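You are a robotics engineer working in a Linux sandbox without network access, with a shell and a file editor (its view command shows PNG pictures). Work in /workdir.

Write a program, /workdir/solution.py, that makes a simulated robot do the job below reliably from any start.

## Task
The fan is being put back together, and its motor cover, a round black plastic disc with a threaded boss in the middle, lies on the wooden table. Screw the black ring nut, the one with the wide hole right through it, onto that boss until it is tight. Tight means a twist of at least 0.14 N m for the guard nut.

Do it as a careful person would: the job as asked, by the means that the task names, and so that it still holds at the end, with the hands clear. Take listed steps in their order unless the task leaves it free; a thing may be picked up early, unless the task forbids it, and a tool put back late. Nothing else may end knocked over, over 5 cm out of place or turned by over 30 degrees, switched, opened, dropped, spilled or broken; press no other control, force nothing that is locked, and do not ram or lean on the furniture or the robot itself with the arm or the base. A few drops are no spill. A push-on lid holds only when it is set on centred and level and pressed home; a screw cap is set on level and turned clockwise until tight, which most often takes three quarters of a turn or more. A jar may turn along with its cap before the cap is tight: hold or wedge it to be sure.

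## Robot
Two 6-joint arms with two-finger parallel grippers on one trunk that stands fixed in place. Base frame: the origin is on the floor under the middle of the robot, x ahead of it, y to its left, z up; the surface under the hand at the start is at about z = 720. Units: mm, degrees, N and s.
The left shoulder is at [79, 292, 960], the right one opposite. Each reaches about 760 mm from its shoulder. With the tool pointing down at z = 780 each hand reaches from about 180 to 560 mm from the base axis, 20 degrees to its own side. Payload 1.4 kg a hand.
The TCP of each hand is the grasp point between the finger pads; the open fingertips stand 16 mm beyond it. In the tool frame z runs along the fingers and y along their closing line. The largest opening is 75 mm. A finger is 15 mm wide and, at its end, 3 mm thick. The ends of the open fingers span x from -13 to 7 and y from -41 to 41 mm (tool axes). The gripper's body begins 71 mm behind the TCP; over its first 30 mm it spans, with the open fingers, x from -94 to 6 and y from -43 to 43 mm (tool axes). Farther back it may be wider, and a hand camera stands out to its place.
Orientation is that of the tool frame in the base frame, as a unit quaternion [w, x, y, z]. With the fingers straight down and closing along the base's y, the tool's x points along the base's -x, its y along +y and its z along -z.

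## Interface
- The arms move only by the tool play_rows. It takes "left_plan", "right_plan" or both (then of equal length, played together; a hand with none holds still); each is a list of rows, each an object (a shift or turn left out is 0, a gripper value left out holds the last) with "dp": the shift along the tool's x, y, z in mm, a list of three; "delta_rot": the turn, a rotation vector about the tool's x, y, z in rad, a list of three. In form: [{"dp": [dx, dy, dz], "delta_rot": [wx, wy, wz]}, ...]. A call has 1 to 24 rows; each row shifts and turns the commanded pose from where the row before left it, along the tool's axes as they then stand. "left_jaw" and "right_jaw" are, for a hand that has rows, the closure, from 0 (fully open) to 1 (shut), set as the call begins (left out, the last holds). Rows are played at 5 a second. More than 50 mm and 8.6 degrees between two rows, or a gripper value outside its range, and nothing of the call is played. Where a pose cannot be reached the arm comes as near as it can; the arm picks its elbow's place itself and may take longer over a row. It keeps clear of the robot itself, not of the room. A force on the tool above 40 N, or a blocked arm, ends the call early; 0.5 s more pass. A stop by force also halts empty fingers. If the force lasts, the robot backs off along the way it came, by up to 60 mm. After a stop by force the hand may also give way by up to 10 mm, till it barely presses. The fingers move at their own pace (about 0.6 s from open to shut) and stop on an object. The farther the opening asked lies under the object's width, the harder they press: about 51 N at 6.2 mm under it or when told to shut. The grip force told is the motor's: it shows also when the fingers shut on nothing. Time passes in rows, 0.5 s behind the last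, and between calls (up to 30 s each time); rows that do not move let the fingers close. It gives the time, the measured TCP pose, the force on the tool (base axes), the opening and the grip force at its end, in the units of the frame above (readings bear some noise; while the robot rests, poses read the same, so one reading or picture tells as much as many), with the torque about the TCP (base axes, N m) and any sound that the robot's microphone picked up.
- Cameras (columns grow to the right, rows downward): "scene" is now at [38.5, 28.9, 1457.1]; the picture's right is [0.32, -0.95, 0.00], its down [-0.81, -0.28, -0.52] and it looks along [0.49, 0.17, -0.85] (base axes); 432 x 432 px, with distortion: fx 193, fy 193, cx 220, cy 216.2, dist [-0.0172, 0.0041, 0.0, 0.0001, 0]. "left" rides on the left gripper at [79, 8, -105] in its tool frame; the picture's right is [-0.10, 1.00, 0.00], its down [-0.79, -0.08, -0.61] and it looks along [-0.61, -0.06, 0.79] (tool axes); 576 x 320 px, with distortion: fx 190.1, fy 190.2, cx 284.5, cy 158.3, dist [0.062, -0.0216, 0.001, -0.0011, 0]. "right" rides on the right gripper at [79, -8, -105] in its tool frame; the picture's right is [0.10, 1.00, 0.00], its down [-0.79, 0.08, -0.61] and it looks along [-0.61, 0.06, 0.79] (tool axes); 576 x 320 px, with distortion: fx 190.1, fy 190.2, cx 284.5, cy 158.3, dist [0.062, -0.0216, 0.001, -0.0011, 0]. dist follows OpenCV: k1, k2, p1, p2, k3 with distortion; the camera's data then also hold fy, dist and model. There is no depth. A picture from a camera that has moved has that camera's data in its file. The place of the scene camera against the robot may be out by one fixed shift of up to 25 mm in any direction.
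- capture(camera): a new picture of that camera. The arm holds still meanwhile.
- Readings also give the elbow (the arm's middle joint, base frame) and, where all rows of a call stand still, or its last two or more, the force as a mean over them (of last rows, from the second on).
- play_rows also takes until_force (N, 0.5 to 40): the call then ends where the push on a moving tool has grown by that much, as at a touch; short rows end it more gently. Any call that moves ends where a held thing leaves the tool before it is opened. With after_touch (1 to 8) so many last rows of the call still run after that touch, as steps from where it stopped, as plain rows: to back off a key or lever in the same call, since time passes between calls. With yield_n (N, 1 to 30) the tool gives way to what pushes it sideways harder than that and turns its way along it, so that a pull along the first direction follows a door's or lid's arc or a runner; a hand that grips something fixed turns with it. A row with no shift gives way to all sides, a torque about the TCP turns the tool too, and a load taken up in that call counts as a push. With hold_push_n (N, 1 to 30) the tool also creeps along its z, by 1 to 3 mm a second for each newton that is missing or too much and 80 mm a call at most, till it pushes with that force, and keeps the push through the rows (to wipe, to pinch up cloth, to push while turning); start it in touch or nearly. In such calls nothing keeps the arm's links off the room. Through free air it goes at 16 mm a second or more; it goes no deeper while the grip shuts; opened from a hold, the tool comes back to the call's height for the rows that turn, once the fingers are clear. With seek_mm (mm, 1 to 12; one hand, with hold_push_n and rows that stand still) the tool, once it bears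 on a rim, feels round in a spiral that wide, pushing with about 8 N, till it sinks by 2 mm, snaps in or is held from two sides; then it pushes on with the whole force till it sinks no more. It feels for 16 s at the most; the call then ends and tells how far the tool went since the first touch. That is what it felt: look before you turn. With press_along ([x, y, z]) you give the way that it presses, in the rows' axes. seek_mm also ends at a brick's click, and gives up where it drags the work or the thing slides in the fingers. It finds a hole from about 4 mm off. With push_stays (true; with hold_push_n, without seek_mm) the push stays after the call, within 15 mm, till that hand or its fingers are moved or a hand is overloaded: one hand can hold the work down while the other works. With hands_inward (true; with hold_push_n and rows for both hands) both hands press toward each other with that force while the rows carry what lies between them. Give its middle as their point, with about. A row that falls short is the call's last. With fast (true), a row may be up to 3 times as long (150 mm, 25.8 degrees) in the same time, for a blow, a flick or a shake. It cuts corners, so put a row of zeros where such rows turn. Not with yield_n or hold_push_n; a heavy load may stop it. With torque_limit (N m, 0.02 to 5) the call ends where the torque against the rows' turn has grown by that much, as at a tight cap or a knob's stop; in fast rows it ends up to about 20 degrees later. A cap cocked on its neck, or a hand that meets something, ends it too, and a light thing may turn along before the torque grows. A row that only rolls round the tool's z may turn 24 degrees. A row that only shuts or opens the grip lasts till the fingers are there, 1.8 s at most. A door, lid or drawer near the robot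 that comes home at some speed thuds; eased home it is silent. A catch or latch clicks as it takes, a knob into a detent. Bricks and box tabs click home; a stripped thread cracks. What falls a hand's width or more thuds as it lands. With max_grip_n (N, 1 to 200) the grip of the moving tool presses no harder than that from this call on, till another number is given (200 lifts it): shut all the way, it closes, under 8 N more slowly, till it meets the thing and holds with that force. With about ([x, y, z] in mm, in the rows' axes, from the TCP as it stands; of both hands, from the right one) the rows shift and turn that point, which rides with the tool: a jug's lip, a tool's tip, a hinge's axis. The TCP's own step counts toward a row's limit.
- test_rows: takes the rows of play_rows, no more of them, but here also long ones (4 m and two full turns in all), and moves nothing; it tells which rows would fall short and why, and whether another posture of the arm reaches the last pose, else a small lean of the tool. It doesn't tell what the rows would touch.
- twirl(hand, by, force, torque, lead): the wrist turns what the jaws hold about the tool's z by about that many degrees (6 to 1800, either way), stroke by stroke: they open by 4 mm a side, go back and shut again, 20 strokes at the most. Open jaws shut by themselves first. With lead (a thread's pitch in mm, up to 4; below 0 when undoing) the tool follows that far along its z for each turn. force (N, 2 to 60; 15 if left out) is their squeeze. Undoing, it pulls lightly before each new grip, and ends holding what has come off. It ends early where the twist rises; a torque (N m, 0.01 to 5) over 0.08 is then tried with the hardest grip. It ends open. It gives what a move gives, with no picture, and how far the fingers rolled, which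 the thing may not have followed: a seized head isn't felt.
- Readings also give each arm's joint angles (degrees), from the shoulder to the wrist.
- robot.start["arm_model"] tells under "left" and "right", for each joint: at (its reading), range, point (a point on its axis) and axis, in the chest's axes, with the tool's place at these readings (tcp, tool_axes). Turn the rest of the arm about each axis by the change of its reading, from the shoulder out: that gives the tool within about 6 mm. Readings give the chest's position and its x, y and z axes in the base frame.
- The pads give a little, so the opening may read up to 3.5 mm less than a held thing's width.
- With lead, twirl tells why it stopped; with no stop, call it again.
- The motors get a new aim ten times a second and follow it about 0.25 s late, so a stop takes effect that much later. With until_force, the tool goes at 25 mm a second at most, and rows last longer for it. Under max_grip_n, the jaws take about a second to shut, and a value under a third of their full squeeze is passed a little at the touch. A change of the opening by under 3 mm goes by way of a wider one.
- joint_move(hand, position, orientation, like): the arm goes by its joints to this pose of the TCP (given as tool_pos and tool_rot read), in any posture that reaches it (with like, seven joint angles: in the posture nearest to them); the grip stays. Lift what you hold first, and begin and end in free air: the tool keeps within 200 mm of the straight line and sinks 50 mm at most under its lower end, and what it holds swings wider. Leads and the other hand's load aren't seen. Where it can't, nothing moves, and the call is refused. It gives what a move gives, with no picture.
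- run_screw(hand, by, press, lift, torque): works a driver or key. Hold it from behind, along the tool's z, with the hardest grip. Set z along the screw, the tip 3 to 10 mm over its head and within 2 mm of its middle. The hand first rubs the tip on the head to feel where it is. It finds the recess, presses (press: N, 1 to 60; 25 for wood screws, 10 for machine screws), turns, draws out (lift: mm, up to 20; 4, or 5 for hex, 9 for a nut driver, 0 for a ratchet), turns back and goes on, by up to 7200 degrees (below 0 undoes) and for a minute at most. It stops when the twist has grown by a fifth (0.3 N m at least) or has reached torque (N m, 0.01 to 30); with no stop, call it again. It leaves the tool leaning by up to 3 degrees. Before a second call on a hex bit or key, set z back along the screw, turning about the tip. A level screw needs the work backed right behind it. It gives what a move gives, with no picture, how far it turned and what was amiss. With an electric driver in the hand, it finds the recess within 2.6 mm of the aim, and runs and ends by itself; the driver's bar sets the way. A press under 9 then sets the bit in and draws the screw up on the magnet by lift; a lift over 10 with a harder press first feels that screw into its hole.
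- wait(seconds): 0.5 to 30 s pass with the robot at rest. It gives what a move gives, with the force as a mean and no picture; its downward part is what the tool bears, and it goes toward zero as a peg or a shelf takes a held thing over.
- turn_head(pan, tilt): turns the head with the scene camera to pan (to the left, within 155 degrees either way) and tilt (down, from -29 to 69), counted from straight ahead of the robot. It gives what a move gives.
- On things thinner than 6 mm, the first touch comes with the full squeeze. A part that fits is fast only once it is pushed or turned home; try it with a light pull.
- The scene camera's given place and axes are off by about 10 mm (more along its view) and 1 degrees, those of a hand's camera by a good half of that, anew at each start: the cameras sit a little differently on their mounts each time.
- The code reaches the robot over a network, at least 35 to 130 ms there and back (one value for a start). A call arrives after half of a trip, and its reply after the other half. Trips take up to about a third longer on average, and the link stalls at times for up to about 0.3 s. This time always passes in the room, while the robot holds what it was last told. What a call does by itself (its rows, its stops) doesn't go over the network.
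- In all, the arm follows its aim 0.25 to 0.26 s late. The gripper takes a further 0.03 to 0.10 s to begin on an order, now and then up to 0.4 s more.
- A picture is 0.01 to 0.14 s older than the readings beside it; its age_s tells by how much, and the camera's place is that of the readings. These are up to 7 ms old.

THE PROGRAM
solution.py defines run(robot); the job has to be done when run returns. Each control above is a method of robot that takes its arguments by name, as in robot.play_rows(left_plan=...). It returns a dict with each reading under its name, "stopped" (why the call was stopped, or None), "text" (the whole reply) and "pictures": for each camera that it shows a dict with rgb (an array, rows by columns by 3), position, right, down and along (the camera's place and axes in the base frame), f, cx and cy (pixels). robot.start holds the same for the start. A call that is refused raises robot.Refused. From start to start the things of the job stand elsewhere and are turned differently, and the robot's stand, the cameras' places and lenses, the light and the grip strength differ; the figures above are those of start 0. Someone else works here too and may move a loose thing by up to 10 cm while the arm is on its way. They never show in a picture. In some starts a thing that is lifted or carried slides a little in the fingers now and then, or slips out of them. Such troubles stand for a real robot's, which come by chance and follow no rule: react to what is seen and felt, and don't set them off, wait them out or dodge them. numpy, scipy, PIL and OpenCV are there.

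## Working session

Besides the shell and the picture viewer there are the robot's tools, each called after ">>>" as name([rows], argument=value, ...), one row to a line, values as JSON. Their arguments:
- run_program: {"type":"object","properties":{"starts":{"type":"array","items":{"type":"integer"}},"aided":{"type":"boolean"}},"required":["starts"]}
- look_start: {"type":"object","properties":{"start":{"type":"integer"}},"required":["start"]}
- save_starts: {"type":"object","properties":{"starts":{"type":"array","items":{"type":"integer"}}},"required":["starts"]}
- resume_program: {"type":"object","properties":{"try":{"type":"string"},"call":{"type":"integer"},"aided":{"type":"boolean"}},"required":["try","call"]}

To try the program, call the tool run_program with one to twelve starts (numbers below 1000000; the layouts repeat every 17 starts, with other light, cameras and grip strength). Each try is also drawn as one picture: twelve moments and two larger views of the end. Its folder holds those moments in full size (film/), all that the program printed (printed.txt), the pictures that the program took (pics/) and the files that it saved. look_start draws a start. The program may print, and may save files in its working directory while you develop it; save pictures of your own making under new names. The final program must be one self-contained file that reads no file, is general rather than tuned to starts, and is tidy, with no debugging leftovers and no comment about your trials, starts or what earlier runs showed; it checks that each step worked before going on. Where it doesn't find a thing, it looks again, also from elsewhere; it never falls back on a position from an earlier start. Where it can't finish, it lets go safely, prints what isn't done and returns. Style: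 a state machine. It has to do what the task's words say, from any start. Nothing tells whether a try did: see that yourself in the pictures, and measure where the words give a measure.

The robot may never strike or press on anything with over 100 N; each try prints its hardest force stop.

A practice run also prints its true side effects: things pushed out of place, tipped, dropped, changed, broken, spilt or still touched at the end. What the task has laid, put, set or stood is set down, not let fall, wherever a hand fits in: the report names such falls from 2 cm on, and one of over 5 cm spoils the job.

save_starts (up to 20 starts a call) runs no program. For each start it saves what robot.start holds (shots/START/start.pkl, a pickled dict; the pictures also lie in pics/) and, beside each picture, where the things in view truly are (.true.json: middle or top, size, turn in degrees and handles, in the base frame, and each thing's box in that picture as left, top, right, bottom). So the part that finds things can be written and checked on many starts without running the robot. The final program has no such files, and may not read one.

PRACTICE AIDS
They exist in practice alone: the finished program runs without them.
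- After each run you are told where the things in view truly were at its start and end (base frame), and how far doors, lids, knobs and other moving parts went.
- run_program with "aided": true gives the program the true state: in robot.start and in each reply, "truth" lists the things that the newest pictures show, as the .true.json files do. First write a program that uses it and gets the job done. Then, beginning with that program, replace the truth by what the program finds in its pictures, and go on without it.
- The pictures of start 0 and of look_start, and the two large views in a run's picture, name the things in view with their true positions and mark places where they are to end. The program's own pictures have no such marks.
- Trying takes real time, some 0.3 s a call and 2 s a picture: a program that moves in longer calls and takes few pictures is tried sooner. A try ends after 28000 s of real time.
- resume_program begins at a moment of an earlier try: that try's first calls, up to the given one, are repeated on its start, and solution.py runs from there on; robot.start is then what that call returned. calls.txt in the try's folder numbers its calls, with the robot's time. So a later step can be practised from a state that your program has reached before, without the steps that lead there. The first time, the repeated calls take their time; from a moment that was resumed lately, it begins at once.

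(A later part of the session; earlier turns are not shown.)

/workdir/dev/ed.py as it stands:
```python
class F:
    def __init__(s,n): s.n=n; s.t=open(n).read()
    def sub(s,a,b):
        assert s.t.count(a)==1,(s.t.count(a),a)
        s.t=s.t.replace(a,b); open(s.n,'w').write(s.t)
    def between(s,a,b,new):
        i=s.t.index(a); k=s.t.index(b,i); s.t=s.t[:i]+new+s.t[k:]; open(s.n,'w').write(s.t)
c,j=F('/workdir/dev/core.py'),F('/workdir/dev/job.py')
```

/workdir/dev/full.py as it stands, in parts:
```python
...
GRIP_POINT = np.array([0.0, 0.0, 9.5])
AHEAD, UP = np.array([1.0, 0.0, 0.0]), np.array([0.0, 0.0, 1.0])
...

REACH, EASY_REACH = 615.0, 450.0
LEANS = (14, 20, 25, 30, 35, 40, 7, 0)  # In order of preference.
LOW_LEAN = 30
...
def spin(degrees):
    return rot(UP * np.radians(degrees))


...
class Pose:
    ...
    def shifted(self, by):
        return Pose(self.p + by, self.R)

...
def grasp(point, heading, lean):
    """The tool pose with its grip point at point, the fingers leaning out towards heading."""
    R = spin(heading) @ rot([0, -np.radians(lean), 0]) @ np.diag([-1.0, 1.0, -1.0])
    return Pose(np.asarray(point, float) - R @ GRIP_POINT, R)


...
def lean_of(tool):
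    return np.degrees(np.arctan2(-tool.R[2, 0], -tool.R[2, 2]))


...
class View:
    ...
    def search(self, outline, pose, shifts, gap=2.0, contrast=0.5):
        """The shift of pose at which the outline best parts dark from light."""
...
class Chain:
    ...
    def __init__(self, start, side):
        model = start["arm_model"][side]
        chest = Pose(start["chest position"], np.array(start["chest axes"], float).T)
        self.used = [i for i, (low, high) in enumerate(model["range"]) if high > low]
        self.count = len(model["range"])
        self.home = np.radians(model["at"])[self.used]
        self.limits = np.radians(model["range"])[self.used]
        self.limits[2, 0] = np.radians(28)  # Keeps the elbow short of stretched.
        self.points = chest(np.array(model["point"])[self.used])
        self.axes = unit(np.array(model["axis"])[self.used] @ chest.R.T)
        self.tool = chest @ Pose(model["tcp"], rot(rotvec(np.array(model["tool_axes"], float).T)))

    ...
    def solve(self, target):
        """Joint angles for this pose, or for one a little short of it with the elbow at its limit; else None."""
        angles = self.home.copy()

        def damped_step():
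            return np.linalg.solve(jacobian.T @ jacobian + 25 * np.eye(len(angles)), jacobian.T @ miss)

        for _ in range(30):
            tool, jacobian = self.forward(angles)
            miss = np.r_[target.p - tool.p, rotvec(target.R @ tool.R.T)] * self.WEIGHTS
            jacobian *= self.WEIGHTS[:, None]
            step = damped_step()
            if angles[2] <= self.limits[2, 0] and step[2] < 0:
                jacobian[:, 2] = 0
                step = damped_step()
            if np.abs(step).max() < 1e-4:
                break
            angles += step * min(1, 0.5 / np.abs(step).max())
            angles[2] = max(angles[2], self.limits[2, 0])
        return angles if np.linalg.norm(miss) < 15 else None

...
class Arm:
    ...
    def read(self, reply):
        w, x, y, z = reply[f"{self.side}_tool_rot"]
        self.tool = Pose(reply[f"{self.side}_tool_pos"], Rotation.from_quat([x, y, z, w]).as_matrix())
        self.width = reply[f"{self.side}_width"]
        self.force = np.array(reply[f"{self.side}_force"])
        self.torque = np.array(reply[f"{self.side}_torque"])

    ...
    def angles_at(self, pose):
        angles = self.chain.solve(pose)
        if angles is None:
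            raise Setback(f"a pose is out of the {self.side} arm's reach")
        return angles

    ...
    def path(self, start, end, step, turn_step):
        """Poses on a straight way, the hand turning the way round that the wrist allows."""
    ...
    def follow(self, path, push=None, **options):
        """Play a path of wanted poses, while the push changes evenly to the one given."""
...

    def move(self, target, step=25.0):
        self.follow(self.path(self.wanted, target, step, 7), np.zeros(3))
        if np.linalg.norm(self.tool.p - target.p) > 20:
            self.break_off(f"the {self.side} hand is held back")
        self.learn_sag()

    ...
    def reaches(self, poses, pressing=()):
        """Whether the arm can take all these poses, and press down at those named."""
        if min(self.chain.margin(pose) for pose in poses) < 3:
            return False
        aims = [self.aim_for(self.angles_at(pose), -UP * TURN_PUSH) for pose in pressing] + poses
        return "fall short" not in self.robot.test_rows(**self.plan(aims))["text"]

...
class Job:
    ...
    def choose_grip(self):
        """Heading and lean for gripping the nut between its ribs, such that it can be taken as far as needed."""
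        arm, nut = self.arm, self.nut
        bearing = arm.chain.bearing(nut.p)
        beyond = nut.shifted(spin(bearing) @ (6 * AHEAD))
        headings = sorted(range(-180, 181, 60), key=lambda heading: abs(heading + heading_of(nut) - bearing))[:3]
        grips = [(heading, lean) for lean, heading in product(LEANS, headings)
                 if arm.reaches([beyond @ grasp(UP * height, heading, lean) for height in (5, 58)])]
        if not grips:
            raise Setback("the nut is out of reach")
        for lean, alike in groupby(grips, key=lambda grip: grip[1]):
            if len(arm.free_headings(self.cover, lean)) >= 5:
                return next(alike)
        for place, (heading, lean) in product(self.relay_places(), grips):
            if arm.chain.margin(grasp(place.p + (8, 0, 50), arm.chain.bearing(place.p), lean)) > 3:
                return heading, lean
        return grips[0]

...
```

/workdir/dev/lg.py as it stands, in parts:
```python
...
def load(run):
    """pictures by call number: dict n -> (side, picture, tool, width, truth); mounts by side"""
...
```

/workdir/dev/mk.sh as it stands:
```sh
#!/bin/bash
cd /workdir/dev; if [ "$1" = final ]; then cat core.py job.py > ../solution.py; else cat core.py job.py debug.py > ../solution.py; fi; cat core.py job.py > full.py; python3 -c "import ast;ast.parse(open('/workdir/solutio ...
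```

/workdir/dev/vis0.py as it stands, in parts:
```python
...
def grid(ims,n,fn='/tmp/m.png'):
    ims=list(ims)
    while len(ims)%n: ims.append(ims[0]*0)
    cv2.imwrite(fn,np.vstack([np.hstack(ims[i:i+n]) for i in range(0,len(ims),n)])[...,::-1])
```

```bash
cd /workdir/dev && grep -v "^ *$" ../runs/025_start7/printed.txt | grep -A50 "Setback in regrip" | grep -v "stops so far" | tail -18| cut -c1-230; sed -n '275,282p' ../runs/025_start7/calls.txt | cut -c1-400; python3 - <<'E'
import pickle
log=pickle.load(open('/workdir/runs/025_start7/log.pkl','rb'))
for i,(n,kw,o) in enumerate(log):
    if o.get('stopped'):
        print(kw); print({k:v for k,v in o.items() if k!='pictures' and not k.startswith('left')})
E
```

```text
   #338 mv r 190.0 [315.7  28.3 781.5] hd 143 e [-1.9 -1.7 -0.2] [-0.4  0.2 -0. ] F [-0.5, 1.0, 0.6] Tz -0.04 w 75.0
   #339 cover [319.5  26.2 723.7] [-1.3 -0.5] h-0 s1.00 v0.73 GRIP [-2.1  1.9 57.5] TRUE [321  21 748] y-154 t0 [321  21 736] y130 t0
   #340 mv r 191.6 [320.   27.5 771. ] hd 143 e [1.5 1.6 0.7] [ 0.1 -0.4 -0. ] F [-0.4, 0.0, 2.2] Tz -0.02 w 75.0
   #341 mv r 192.8 [318.4  24.6 759.9] hd 143 e [-0.3 -1.3 -1.4] [-0.1 -0.1 -0.1] F [-2.1, -0.3, 0.9] Tz -0.02 w 75.0
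   #342 cover [320.5  24.9 723.2] [-1.1 -0.4] h-0 s1.00 v0.64 GRIP [-1.  -0.3 36.5] TRUE [321  21 748] y-154 t0 [321  21 736] y130 t0
   #343 mv r 194.1 [319.1  23.7 751.5] hd 143 e [-0.8 -1.  -0.5] [-0.1  0.2 -0.2] F [-1.1, -1.2, 2.4] Tz -0.06 w 75.0
   #344 mv r 195.9 [319.6  23.9 751.1] hd 144 e [-0.3 -0.9 -0.9] [0.1 0.2 0.4] F [-2.0, -1.5, 1.0] Tz -0.05 w 58.7
   #345 cover [319.6  24.1 723.3] [-1.  -0.3] h-0 s0.98 v0.68 GRIP [ 1.  -0.4 27.7] TRUE [320  20 749] y-154 t0 [320  20 736] y130 t0
== turn right 195.9 cpu 5
   #346 mv r 197.7 [317.4  23.3 747.6] hd 144 e [-2.6 -0.2 -3.4] [-0.   0.5  0.3] F [-0.7, 0.6, 22.0] Tz -0.05 w 58.7
   #347 mv r 199.2 [317.5  23.5 748.2] hd 130 e [-2.3  0.1 -2.7] [0.1 0.5 1. ] F [-1.0, 1.2, 19.8] Tz 0.08 w 58.7
   #348 mv r 200.6 [317.1  23.2 748. ] hd 115 e [-2.5  0.  -2.7] [0.4 0.5 1.2] F [-3.8, -1.7, 19.8] Tz 0.06 w 58.7
   #349 mv r 202.0 [316.6  24.1 748.2] hd 100 e [-2.8  1.  -2.4] [0.2 0.7 1.5] F [-1.8, -0.2, 17.4] Tz 0.16 w 58.6
   #350 mv r 203.5 [315.9  24.4 748.3] hd 90 e [-3.3  1.4 -2.2] [0.1 0.5 1.1] F [0.2, 1.8, 19.2] Tz 0.1 w 58.6
   #351 mv r 204.9 [315.4  24.6 748.3] hd 79 e [-3.6  1.7 -2.2] [0.  0.6 1.2] F [-0.4, 0.8, 17.3] Tz 0.09 w 58.6
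   #352 mv r 206.3 [315.3  25.7 748.1] hd 64 e [-3.5  2.7 -2.2] [0.4 0.4 1.1] F [-0.3, 2.1, 19.0] Tz 0.06 w 58.6
   #353 mv r 207.7 [315.   26.  747.9] hd 49 e [-3.5  2.8 -2.3] [0.4 0.6 1.2] F [-1.1, 0.7, 19.1] Tz 0.08 w 58.6
   #354 mv r 209.1 [315.2  27.  747.5] hd 34 e [-3.1  3.7 -2.6] [0.4 0.7 1.1] F [-1.8, -0.3, 20.0] Tz 0.14 w 58.6
275 165.1 s play_rows
276 166.3 s play_rows
277 166.4 s capture
278 167.7 s play_rows
279 168.6 s play_rows
280 170.4 s play_rows
281 172.0 s play_rows
282 172.1 s test_rows
{'right_plan': [{'dp': [0.04117515804323091, -1.1105444854595419, -0.9424800421254531], 'delta_rot': [0.0021824177637906244, 0.004148976187083698, -0.0013305907638451434]}, {'dp': [0.0, 0.0, 0.0], 'delta_rot': [-1.7174254349026346e-17, 1.3877787807814444e-17, 1.4385178568923083e-18]}, {'dp': [0.0, 0.0, 0.0], 'delta_rot': [2.527950752218758e-18, 0.0, -6.165076529538534e-19]}, {'dp': [0.0, 0.0, 0.0], 'delta_rot': [1.2639753761093852e-18, 0.0, -3.082538264769267e-19]}, {'dp': [0.0, 0.0, 0.0], 'delta_rot': [4.2132512536979096e-19, 0.0, -1.0275127549232534e-19]}, {'dp': [0.0, 0.0, 0.0], 'delta_rot': [0.0, 0.0, 0.0]}], 'right_jaw': 1.0}
{'stopped': 'stopped in row 2 (right hand): the force on the tool passed its limit at 40 N (the readings are from after the stop); the commanded pose is now the measured one', 'time_s': 168.6, 'right_tool_pos': [321.2, 24.1, 760.4], 'right_tool_rot': [-0.043, 0.943, -0.31, -0.112], 'right_force': [2.1, 2.3, -0.5], 'right_torque': [0.01, 0.02, -0.01], 'right_width': 60.2, 'right_grip_force': 15.9, 'right_joint angles': [51.6, 44.5, 0.0, 93.4, 41.9, 76.2, -92.0], 'right_elbow': [188.5, -138.2, 1148.3], "right joints allow a turn about the tool's z of": [220.0, -20.0], 'chest position': [-0.1, 0.1, 959.8], 'chest axes': [[1.0, 0.0, 0.0], [0.0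, 1.0, 0.0], [0.0, 0.0, 1.0]], 'head pan, tilt': [0.0, 59.9], 'stops so far': '1, the hardest at 40 N', 'stopped in row 2 (right hand)': 'the force on the tool passed its limit at 40 N (the readings are from after the stop); the commanded pose is now the measured one', 'truth': [{'name': 'motor cover', 'centre': [321.0, 21.0, 736.0], 'size': [126.0, 126.0, 32.0], 'yaw': 130.0, 'tilt': 0, 'foot_top_z': [720.0, 752.0]}, {'name': 'guard nut', 'centre': [321.0, 21.0, 748.0], 'size': [69.0, 61.0, 16.0], 'yaw': -154.0, 'tilt': 0, 'foot_top_z': [740.0, 756.0]}, {'name': 'small oil cup', 'centre': [297.0, 368.0, 734.0], 'size': [40.0, 39.0, 28.0], 'yaw': -45.0, 'tilt': 0, 'foot_top_z': [720.0, 748.0]}, {'name': 'grease brush', 'centre': [343.0, 272.0, 724.0], 'size': [150.0, 8.0, 8.0], 'yaw': -45.0, 'tilt': 9, 'foot_top_z': [719.0, 728.0]}, {'name': 'steel parts dish', 'centre': [537.0, 141.0, 733.0], 'size': [94.0, 92.0, 25.0], 'yaw': -45.0, 'tilt': 0, 'foot_top_z': [720.0, 745.0]}, {'name': 'spinner nut', 'centre': [481.0, 226.0, 733.0], 'size': [41.0, 41.0, 27.0], 'yaw': -45.0, 'tilt': 0, 'foot_top_z': [720.0, 747.0]}, {'name': 'rim ring clip', 'centre': [360.0, 479.0, 727.0], 'handles': [[356.0, 462.0, 727.0]], 'moves': 'turns', 'axis': [0.0, 0.0, -1.0], 'pivot': [362.0, 496.0, 727.0], 'now': 80.0, 'shut_open': [0.0, 80.0]}]}
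```

```bash
cd /workdir/dev && cat > d6.py <<'E'
from lg import *
V=load('025_start3')
ims=[]
for n in (161,193,270,302):
    v=V(n); s,p,T,w,t=V.out[n]
    print(n,T(GRIP_POINT),lean_of(T),p.get('age_s'),t['guard nut'])
    ims.append(v.rgb)
grid(ims,2,'/tmp/a.png')
log=pickle.load(open('/workdir/runs/025_start3/log.pkl','rb'))
for n,kw,o in log:
    if 84<o.get('time_s',0)<93 or 144<o.get('time_s',0)<153:
        print(n,o['time_s'],len(kw.get('right_plan',[])),o.get('right_joint angles'),o.get('right_tool_pos'), o.get('right_force'))
        if len(kw.get('right_plan',[]))>8:
            for r in kw['right_plan']: print('      ',np.array(r['dp']),np.degrees(r['delta_rot']))
E
python3 d6.py; sed -n '160,197p' ../runs/025_start3/calls.txt | awk '{printf "%s %s %s; ",$1,$2,$4}'; grep -l "stopped in row" ../runs/*/printed.txt
```

```text
161 [568.91 -70.84 751.  ] 16.29908912725752 0.046 {'name': 'guard nut', 'centre': [559.0, -70.0, 755.0], 'size': [69.0, 61.0, 16.0], 'yaw': -36.0, 'tilt': 1, 'foot_top_z': [746.0, 763.0]}
193 [409.11   6.6  762.9 ] 14.296855341320638 0.019 {'name': 'guard nut', 'centre': [379.0, -8.0, 743.0], 'size': [69.0, 61.0, 16.0], 'yaw': -9.0, 'tilt': 8, 'foot_top_z': [729.0, 757.0]}
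270 [563.77 -72.35 739.57] 15.179710091796727 0.05 {'name': 'guard nut', 'centre': [556.0, -70.0, 743.0], 'size': [69.0, 61.0, 16.0], 'yaw': -36.0, 'tilt': 1, 'foot_top_z': [734.0, 751.0]}
302 [410.08  10.78 769.57] 16.007408505394455 0.039 {'name': 'guard nut', 'centre': [369.0, -14.0, 741.0], 'size': [69.0, 61.0, 16.0], 'yaw': -9.0, 'tilt': 8, 'foot_top_z': [727.0, 754.0]}
play_rows 85.0 4 [24.8, 78.1, 0.0, 28.2, 57.4, 91.7, -0.7] [566.3, -71.8, 760.2] [-6.6, -3.4, -0.6]
play_rows 86.3 3 [24.8, 75.9, 0.0, 31.5, 57.5, 92.0, -0.7] [559.7, -75.9, 764.9] [-4.8, -1.9, -2.9]
play_rows 90.7 9 [41.8, 49.6, 0.0, 81.3, 34.7, 88.7, -10.5] [408.1, 5.4, 772.1] [0.2, -0.2, -4.3]
       [ 0.23 19.79 -8.46] [-1.58 -0.7  -3.83]
       [11.22 18.18 -4.47] [-1.05 -0.15 -3.22]
       [10.29 18.9  -4.2 ] [-1.05 -0.14 -3.21]
       [ 9.27 19.55 -3.89] [-1.06 -0.14 -3.21]
       [ 8.19 20.13 -3.57] [-1.06 -0.13 -3.21]
       [ 7.07 20.65 -3.22] [-1.06 -0.13 -3.21]
       [ 5.92 21.09 -2.87] [-1.06 -0.12 -3.21]
       [ 4.74 21.46 -2.5 ] [-1.07 -0.12 -3.21]
       [0. 0. 0.] [0. 0. 0.]
play_rows 92.7 6 [34.1, 59.8, 0.0, 58.6, 40.3, 93.4, 9.2] [508.0, -0.2, 789.0] [5.5, 5.8, 0.7]
play_rows 144.5 4 [24.8, 78.3, 0.0, 30.4, 56.2, 91.4, -0.8] [561.5, -73.3, 748.8] [4.4, 1.9, -2.8]
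play_rows 145.8 3 [24.9, 74.9, 0.0, 30.2, 57.8, 92.3, -0.6] [566.6, -72.2, 779.7] [-4.0, -2.7, -1.7]
play_rows 149.9 8 [42.1, 48.0, 0.0, 82.9, 33.1, 88.9, -10.3] [408.2, 8.4, 778.3] [-5.1, -4.6, -0.9]
play_rows 151.9 6 [34.0, 60.4, 0.0, 60.1, 40.0, 93.5, 9.2] [501.7, -5.8, 776.9] [-10.6, -6.0, 0.5]
160 85.0 play_rows; 161 85.1 capture; 162 86.3 play_rows; 163 86.4 test_rows; 164 86.5 test_rows; 165 86.5 test_rows; 166 86.6 test_rows; 167 86.7 test_rows; 168 86.7 test_rows; 169 86.8 test_rows; 170 86.8 test_rows; 171 86.9 test_rows; 172 87.0 test_rows; 173 87.0 test_rows; 174 87.1 test_rows; 175 87.2 test_rows; 176 87.2 test_rows; 177 87.3 test_rows; 178 87.4 test_rows; 179 87.5 test_rows; 180 87.5 test_rows; 181 87.6 test_rows; 182 87.7 test_rows; 183 87.8 test_rows; 184 87.8 test_rows; 185 87.9 test_rows; 186 88.0 test_rows; 187 88.0 test_rows; 188 88.1 test_rows; 189 88.2 test_rows; 190 88.2 test_rows; 191 88.3 test_rows; 192 90.7 play_rows; 193 90.8 capture; 194 90.9 test_rows; 195 91.0 test_rows; 196 92.7 play_rows; 197 92.8 capture; ../runs/006_start0/printed.txt
../runs/022_start2/printed.txt
../runs/025_start7/printed.txt
```

View /tmp/a.png

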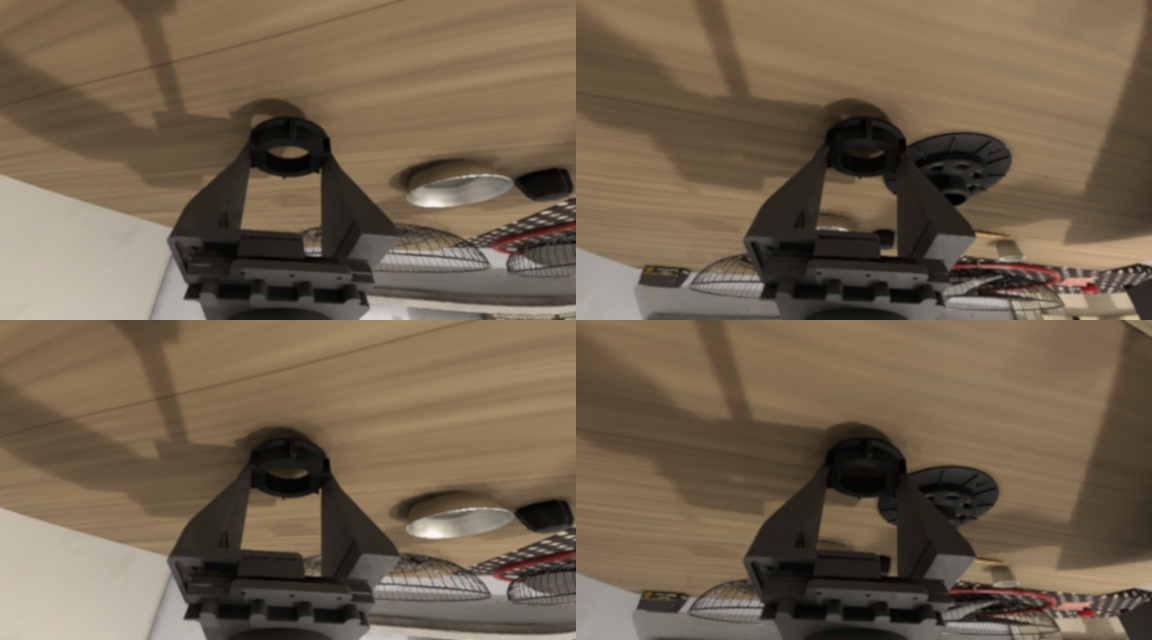

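```bash
cd /workdir/dev && grep -E "#(37[4-9]|38[0-2]|41[0-9]) " ../runs/025_start3/printed.txt | cut -c1-220; cat > ../solution.py <<'E'
import numpy as np
def run(robot):
    def show(tag):
        o=robot.capture(camera='right')
        t=[t for t in o['truth'] if t['name']=='guard nut']
        print(tag,o.get('time_s'),o['pictures']['right']['position'],[(x['centre'],x['tilt']) for x in t])
    for i in range(6): show('c')
    for i in range(3):
        o=robot.wait(seconds=0.5); print(o['right_joint angles'],o['right_force'],o['right_elbow']); show('w')
    o=robot.play_rows(right_plan=[{'dp':[0,0,-5]}]*2); print(o['right_joint angles'],o['right_force'],o['right_elbow']); show('m')
    o=robot.play_rows(right_plan=[{'dp':[0,0,-5]}]*2); print(o['right_joint angles'],o['right_force'],o['right_elbow']); show('m')
E
```

```text
   #374 nut [563.2 -72.1 732.1] [2.5 3.2] h24 s0.99 v0.90 grip [-1.3 -0.5 11. ] lean 24.2 roll -0.4 TRUE [561 -68 748] y-36 t1 [339  87 736] y156 t0
   #375 mv r 203.2 [563.6 -71.7 760.4] hd 25 e [-2.2 -1.1 -6.3] [-0.4  0.8 -0.3] F [-2.5, -1.0, -0.5] Tz 0.04 w 59.0
   #413 mv r 212.5 [345.9  69.8 763. ] hd 41 e [-0.2 -0.3 -2. ] [-0.5 -0.1 -0. ] F [0.4, 0.8, 1.4] Tz 0.04 w 59.0
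   #414 cover [342.3  70.5 713.6] [2.  3.8] h0 s1.00 v0.80 NUT [ 1.5 -2.1 38.5] [ 5.8 -4.5] h41 TRUE [340  84 767] y-19 t7 [339  87 736] y156 t0
   #415 mv r 213.8 [348.4  71.3 763.6] hd 42 e [1.5 1.5 2. ] [ 0.4 -0.3  0. ] F [-0.6, -1.6, 1.4] Tz -0.09 w 59.0
   #416 cover [342.2  70.8 713.5] [2.  3.8] h0 s1.00 v0.81 NUT [ 3.7 -0.5 39.2] [ 6.  -5.3] h41 TRUE [343  85 768] y-19 t8 [339  87 736] y156 t0
   #417 mv r 215.7 [346.1  68.5 756.7] hd 41 e [-0.4 -1.1  1.3] [0.  0.5 0.1] F [-3.0, -1.4, 3.7] Tz 0.01 w 59.0
   #418 cover [342.1  71.  712.8] [2.  3.8] h0 s1.00 v0.81 NUT [ 1.7 -3.2 32.6] [ 6.6 -5. ] h41 TRUE [341  82 761] y-19 t9 [339  87 736] y156 t0
   #419 mv r 218.2 [346.4  71.1 754.2] hd 61 e [ 5.  -2.7  1.7] [-0.1 -0.5 -0.6] F [-2.5, -4.4, 2.8] Tz -0.1 w 59.0
```

>>> resume_program(try="025_start3", call=192, aided=true)

```text
start 3: the program ran to its end; ended at 97 s after 16 calls; force stops 0; side effects: guard nut is still touched; picture: runs/026_start3/film.png
truly, at the start (base frame, mm): motor cover middle [339.0, 87.0, 736.0], turned 156.0 degrees; guard nut middle [566.0, -71.0, 728.0], turned -45.0 degrees; grease brush middle [343.0, 272.0, 724.0], turned -45.0 degrees; spinner nut middle [481.0, 226.0, 733.0], turned -45.0 degrees; small oil cup middle [297.0, 368.0, 734.0], turned -45.0 degrees; steel parts dish middle [537.0, 141.0, 733.0], turned -45.0 degrees; right table drawer middle [643.0, -202.0, 611.0], slid to 0.0 (shut 0.0, open 300.0); rim ring clip middle [360.0, 479.0, 727.0], turned to 80.0 degrees (shut 0.0, open 80.0)
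truly, at the end (base frame, mm): motor cover middle [339.0, 87.0, 736.0], turned 156.0 degrees; guard nut middle [412.0, 22.0, 796.0], turned -9.0 degrees; steel parts dish middle [537.0, 141.0, 733.0], turned -45.0 degrees; spinner nut middle [481.0, 226.0, 733.0], turned -45.0 degrees; small oil cup middle [297.0, 368.0, 734.0], turned -45.0 degrees; grease brush middle [343.0, 272.0, 724.0], turned -45.0 degrees; rim ring clip middle [360.0, 479.0, 727.0], turned to 80.0 degrees (shut 0.0, open 80.0)
truly, parts that move: right table drawer slides from 0 (shut) to 300 (open) mm: 0 at the start, 0 to 0 on the way, 0 at the end; rim ring clip turns from 0 (shut) to 80 (open) degrees: 80 at the start, 80 to 80 on the way, 80 at the end
c None [350.6 -78.2 852.4] [([379.0, -8.0, 743.0], 8)]
c None [350.8 -77.8 852.5] [([382.0, -6.0, 745.0], 7)]
c None [351.7 -76.9 852.9] [([385.0, -3.0, 747.0], 7)]
c None [352.3 -76.3 853.5] [([388.0, 0.0, 750.0], 6)]
c None [352.5 -76.1 853.6] [([390.0, 2.0, 752.0], 6)]
c None [352.4 -76.2 853.5] [([392.0, 4.0, 753.0], 5)]
[41.8, 49.5, 0.0, 80.6, 34.7, 88.7, -10.5] [-2.1, -1.9, -2.2] [224.5, -155.7, 1130.6]
w None [353.8 -75.  854.6] [([411.0, 21.0, 770.0], 2)]
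[41.8, 49.5, 0.0, 80.6, 34.7, 88.7, -10.5] [-0.4, -1.5, -3.2] [224.5, -155.7, 1130.6]
w None [353.9 -74.9 854.7] [([411.0, 21.0, 770.0], 2)]
[41.8, 49.5, 0.0, 80.5, 34.7, 88.7, -10.5] [0.1, -1.0, -3.3] [224.5, -155.7, 1130.6]
w None [354.  -74.8 854.8] [([411.0, 21.0, 771.0], 2)]
[41.8, 47.7, 0.0, 80.5, 35.8, 88.7, -10.6] [4.4, 3.2, -2.8] [221.7, -155.4, 1135.0]
m None [354.3 -74.7 867.2] [([412.0, 22.0, 784.0], 2)]
[41.7, 46.2, 0.0, 80.6, 36.8, 88.6, -10.6] [3.1, 3.1, -0.7] [216.5, -162.3, 1143.0]
m None [353.7 -75.9 877.4] [([412.0, 22.0, 796.0], 2)]
```

```bash
cd /workdir/dev && cat > d7.py <<'E'
import pickle,glob,numpy as np
np.set_printoptions(precision=0,suppress=True,linewidth=200)
rows=[]
for r in ('018','019','021','022','023','024','025'):
  for d in sorted(glob.glob('/workdir/runs/%s_start*'%r)):
    log=pickle.load(open(d+'/log.pkl','rb')); seq=[]
    for n,kw,o in log:
        if 'right_tool_pos' in o: prev,last,lk=(last if 'last' in dir() else o),o,kw
        if n=='capture' and kw['camera']!='scene':
            s=kw['camera']; t=[t for t in o.get('truth',[]) if t['name']=='guard nut']
            if t and 54<last[s+'_width']<70:
                p=o['pictures'][s]; A=np.array([p['right'],p['down'],p['along']]).T
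                seq.append((np.array(t[0]['centre'])-np.array(last[s+'_tool_pos']),prev[s+'_joint angles'][3],last[s+'_joint angles'][3],len(lk.get(s+'_plan',[])),np.linalg.norm(np.array(prev[s+'_tool_pos'])-last[s+'_tool_pos'])))
    for a,b in zip(seq,seq[1:]):
        if a[4]>70 and abs(a[1]-a[2])>15 and b[4]<70: rows.append((a[1],a[2],a[3],a[4],a[0]-b[0],d.split('/')[-1]))
rows.sort(key=lambda r:r[0])
for r in rows: print('elbow %.0f -> %.0f rows %d dist %.0f'%r[:4],r[4],r[5])
E
python3 d7.py | awk 'NR<=70'
```

```text
elbow 32 -> 71 rows 6 dist 112 [-1. -2. -2.] 025_start11
elbow 36 -> 67 rows 6 dist 106 [ 1. -1. -0.] 024_start11
elbow 36 -> 76 rows 6 dist 107 [-0. -1. -0.] 018_start28
elbow 39 -> 83 rows 10 dist 206 [ 0. -1. -0.] 021_start81
elbow 40 -> 81 rows 10 dist 208 [-1. -1.  1.] 018_start30
elbow 40 -> 74 rows 6 dist 101 [ 0. -1.  0.] 019_start45
elbow 40 -> 82 rows 10 dist 205 [-1. -0.  0.] 019_start47
elbow 42 -> 86 rows 16 dist 228 [-0.  0.  1.] 025_start1
elbow 42 -> 78 rows 14 dist 217 [ 0. -1. -0.] 018_start29
elbow 42 -> 86 rows 16 dist 219 [ 0. -1. -0.] 024_start1
elbow 42 -> 89 rows 17 dist 223 [-0. -0. -1.] 023_start1
elbow 43 -> 71 rows 13 dist 166 [ 0.  0. -0.] 019_start48
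elbow 43 -> 98 rows 13 dist 175 [ 0. -0.  0.] 024_start4
elbow 43 -> 100 rows 7 dist 127 [ 0. -2.  0.] 025_start9
elbow 44 -> 85 rows 6 dist 115 [ 0.  1. -0.] 021_start68
elbow 44 -> 98 rows 14 dist 173 [-0. -0.  0.] 022_start4
elbow 44 -> 87 rows 16 dist 222 [-0.  1. -1.] 022_start1
elbow 44 -> 100 rows 7 dist 126 [ 1. -1. -0.] 024_start9
elbow 44 -> 86 rows 6 dist 114 [-1.  1. -1.] 019_start34
elbow 45 -> 98 rows 14 dist 176 [ 0. -0. -1.] 023_start4
elbow 45 -> 63 rows 15 dist 229 [0. 1. 1.] 024_start10
elbow 45 -> 94 rows 13 dist 169 [-0. -0. -0.] 021_start72
elbow 45 -> 93 rows 16 dist 220 [ 0. -0.  0.] 019_start35
elbow 45 -> 67 rows 6 dist 90 [-1.  0. -1.] 025_start3
elbow 46 -> 93 rows 6 dist 117 [-0.  1. -0.] 021_start77
elbow 46 -> 68 rows 14 dist 225 [1. 0. 1.] 022_start10
elbow 46 -> 93 rows 13 dist 166 [-0. -1. -1.] 018_start21
elbow 46 -> 79 rows 15 dist 219 [ 0. -0.  1.] 018_start27
elbow 46 -> 101 rows 7 dist 128 [-1.  1.  1.] 023_start9
elbow 46 -> 94 rows 6 dist 118 [-0. -0. -1.] 018_start26
elbow 46 -> 89 rows 12 dist 177 [-0. -0.  1.] 025_start7
elbow 46 -> 64 rows 15 dist 232 [ 1. -0.  0.] 023_start10
elbow 47 -> 88 rows 8 dist 169 [ 0. -1.  0.] 025_start3
elbow 47 -> 89 rows 9 dist 177 [ 1. -1. -0.] 024_start3
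elbow 47 -> 101 rows 7 dist 125 [-0. -0.  0.] 022_start9
elbow 48 -> 78 rows 15 dist 221 [-0.  0.  0.] 019_start44
elbow 48 -> 78 rows 14 dist 216 [-0.  1.  0.] 021_start78
elbow 50 -> 86 rows 8 dist 173 [-0. -0.  1.] 019_start37
elbow 50 -> 89 rows 12 dist 171 [ 0. -0.  0.] 024_start7
elbow 51 -> 88 rows 8 dist 175 [ 1. -1.  0.] 021_start71
elbow 51 -> 88 rows 8 dist 174 [ 1. -1.  0.] 022_start3
elbow 51 -> 85 rows 8 dist 171 [ 1. -1.  1.] 018_start20
elbow 51 -> 89 rows 14 dist 170 [-0.  0.  0.] 018_start24
elbow 51 -> 89 rows 8 dist 176 [ 1. -1. -0.] 023_start3
elbow 52 -> 108 rows 9 dist 168 [0. 0. 0.] 025_start14
elbow 52 -> 79 rows 6 dist 92 [0. 0. 0.] 025_start8
elbow 52 -> 107 rows 9 dist 163 [-1. -0.  0.] 022_start14
elbow 53 -> 72 rows 14 dist 221 [0. 1. 1.] 024_start12
elbow 53 -> 78 rows 6 dist 92 [0. 0. 1.] 022_start8
elbow 53 -> 92 rows 5 dist 99 [-0.  0.  0.] 025_start5
elbow 53 -> 107 rows 9 dist 162 [ 0. -1.  0.] 023_start14
elbow 53 -> 88 rows 5 dist 93 [-0.  0.  0.] 018_start22
elbow 53 -> 106 rows 9 dist 163 [-0.  0.  0.] 024_start14
elbow 53 -> 107 rows 9 dist 162 [-0. -0. -0.] 018_start31
elbow 54 -> 91 rows 5 dist 94 [-0.  1.  0.] 023_start5
elbow 54 -> 94 rows 16 dist 200 [0. 1. 0.] 021_start83
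elbow 54 -> 87 rows 5 dist 96 [ 0. -0.  0.] 021_start73
elbow 54 -> 92 rows 5 dist 96 [-1. -1.  0.] 024_start5
elbow 54 -> 83 rows 6 dist 104 [ 0. -1. -1.] 021_start79
elbow 54 -> 117 rows 11 dist 225 [-0.  1.  0.] 021_start80
elbow 54 -> 72 rows 6 dist 81 [-0.  0.  1.] 018_start25
elbow 55 -> 94 rows 16 dist 195 [-1.  1.  1.] 019_start49
elbow 55 -> 72 rows 14 dist 217 [ 1. -0.  1.] 025_start12
elbow 55 -> 71 rows 6 dist 84 [-0. -0.  0.] 021_start76
elbow 56 -> 89 rows 5 dist 95 [1. 2. 0.] 024_start6
elbow 56 -> 89 rows 5 dist 95 [ 2.  1. -1.] 025_start6
elbow 56 -> 72 rows 14 dist 220 [-0.  1.  0.] 023_start12
elbow 56 -> 92 rows 5 dist 90 [-1. -1. -1.] 022_start5
elbow 57 -> 88 rows 5 dist 92 [ 2.  2. -0.] 023_start6
elbow 57 -> 74 rows 14 dist 217 [0. 0. 1.] 022_start12
```

```bash
cd /workdir/dev && python3 - <<'E'
import glob,re,collections
by=collections.defaultdict(list)
for r in ('018','019','021','025'):
  for d in sorted(glob.glob('/workdir/runs/%s_start*'%r)):
    st='';last=None;first=None
    for l in open(d+'/printed.txt'):
        if l.startswith('=='):
            if st=='pick' and last: by[int(d.split('start')[1])%17].append('%s%d(%+d)'%(side,round(last[1]),last[0]-first))
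            st=l.split()[1]; side=l.split()[2][0]
        m=re.search(r' nut \[\s*(\S+).*lean (\S+)',l)
        if m:
            last=float(m[1]),float(m[2])
            if st=='inspect_parts': first=last[0]
for k in sorted(by): print(k,by[k])
E
```

```text
0 ['r14(-3)', 'r14(-3)']
1 ['r20(+0)', 'r20(-3)']
2 ['r24(+5)', 'l25(-7)', 'r19(+3)', 'l14(-7)']
3 ['r25(+5)', 'r25(+5)', 'r25(+4)', 'r25(+0)', 'r20(+10)', 'r20(+4)', 'r24(+3)']
4 ['r19(+0)', 'r19(-1)']
5 ['r20(-6)', 'r20(-2)', 'r20(-5)']
6 ['l29(-1)', 'l29(+2)', 'l29(+1)']
7 ['r20(-2)', 'r20(-4)', 'r20(-1)']
8 ['r20(-6)', 'r20(-3)', 'r21(-9)']
9 ['r20(+2)', 'r20(+1)', 'r20(-1)']
10 ['r20(-2)', 'r21(-8)', 'r20(-5)']
11 ['r20(+5)', 'r20(+3)', 'r24(+6)', 'r20(+3)']
12 ['r21(-6)', 'r25(-5)', 'l40(-3)', 'r25(-3)']
13 ['r24(+4)', 'r25(+5)', 'r25(+6)']
14 ['l25(-8)', 'r13(+2)', 'l25(-8)']
15 ['r20(-3)', 'r20(-6)']
16 ['r14(-5)', 'r14(-3)']
```

```bash
cd /workdir/dev && python3 - <<'E'
from ed import *
j.sub('''        beyond = nut.shifted(spin(bearing) @ (6 * AHEAD))
''','''        # A grip with much reach to spare comes first, because a stretched arm is the least exact.
        beyond = [nut.shifted(spin(bearing) @ (spare * AHEAD)) for spare in (14, 6)]
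''')
j.sub('''        grips = [(heading, lean) for lean, heading in product(LEANS, headings)
                 if arm.reaches([beyond @ grasp(UP * height, heading, lean) for height in (5, 58)])]
''','''        grips = [(heading, lean) for place, lean, heading in product(beyond, LEANS, headings)
                 if arm.reaches([place @ grasp(UP * height, heading, lean) for height in (5, 58)])]
''')
j.sub('''        self.follow(self.path(self.wanted, target, step, 7), np.zeros(3))
''','''        """Move through free air, and give the hand the longer to settle the more the elbow has bent."""
        bend = np.degrees(abs(self.angles_at(target)[ELBOW] - self.angles_at(self.wanted)[ELBOW]))
        self.follow(self.path(self.wanted, target, step, 7) + [target] * int(bend / 8), np.zeros(3))
''')
j.sub("def move(self, target, step=25.0):","def move(self, target, step=20.0):")
c.sub("REACH, EASY_REACH = 615.0, 450.0\n","ELBOW = 2  # Its place among an arm's moving joints.\nREACH, EASY_REACH = 615.0, 450.0\n")
c.sub("self.limits[2, 0] = np.radians(28)  # Keeps the elbow short of stretched.","self.limits[ELBOW, 0] = np.radians(28)  # Keeps it short of stretched.")
c.sub("if angles[2] <= self.limits[2, 0] and step[2] < 0:\n                jacobian[:, 2] = 0","if angles[ELBOW] <= self.limits[ELBOW, 0] and step[ELBOW] < 0:\n                jacobian[:, ELBOW] = 0")
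c.sub("angles[2] = max(angles[2], self.limits[2, 0])","angles[ELBOW] = max(angles[ELBOW], self.limits[ELBOW, 0])")
E
./mk.sh; python3 -m pyflakes full.py 2>&1 | head; awk 'length>120' full.py; wc -l full.py
python3 - <<'E'
import re
t=open('/workdir/dev/full.py').read()
for n in set(re.findall(r'\b[A-Z][A-Z_]{2,}\b',t))|set(re.findall(r'def (\w+)',t))|set(re.findall(r'self\.(\w+)',t)):
    if len(re.findall(r'\b%s\b'%n,t))<2: print('unused',n)
E
```

```text
python3.13: No module named pyflakes
1150 full.py
unused __call__
unused __matmul__
```

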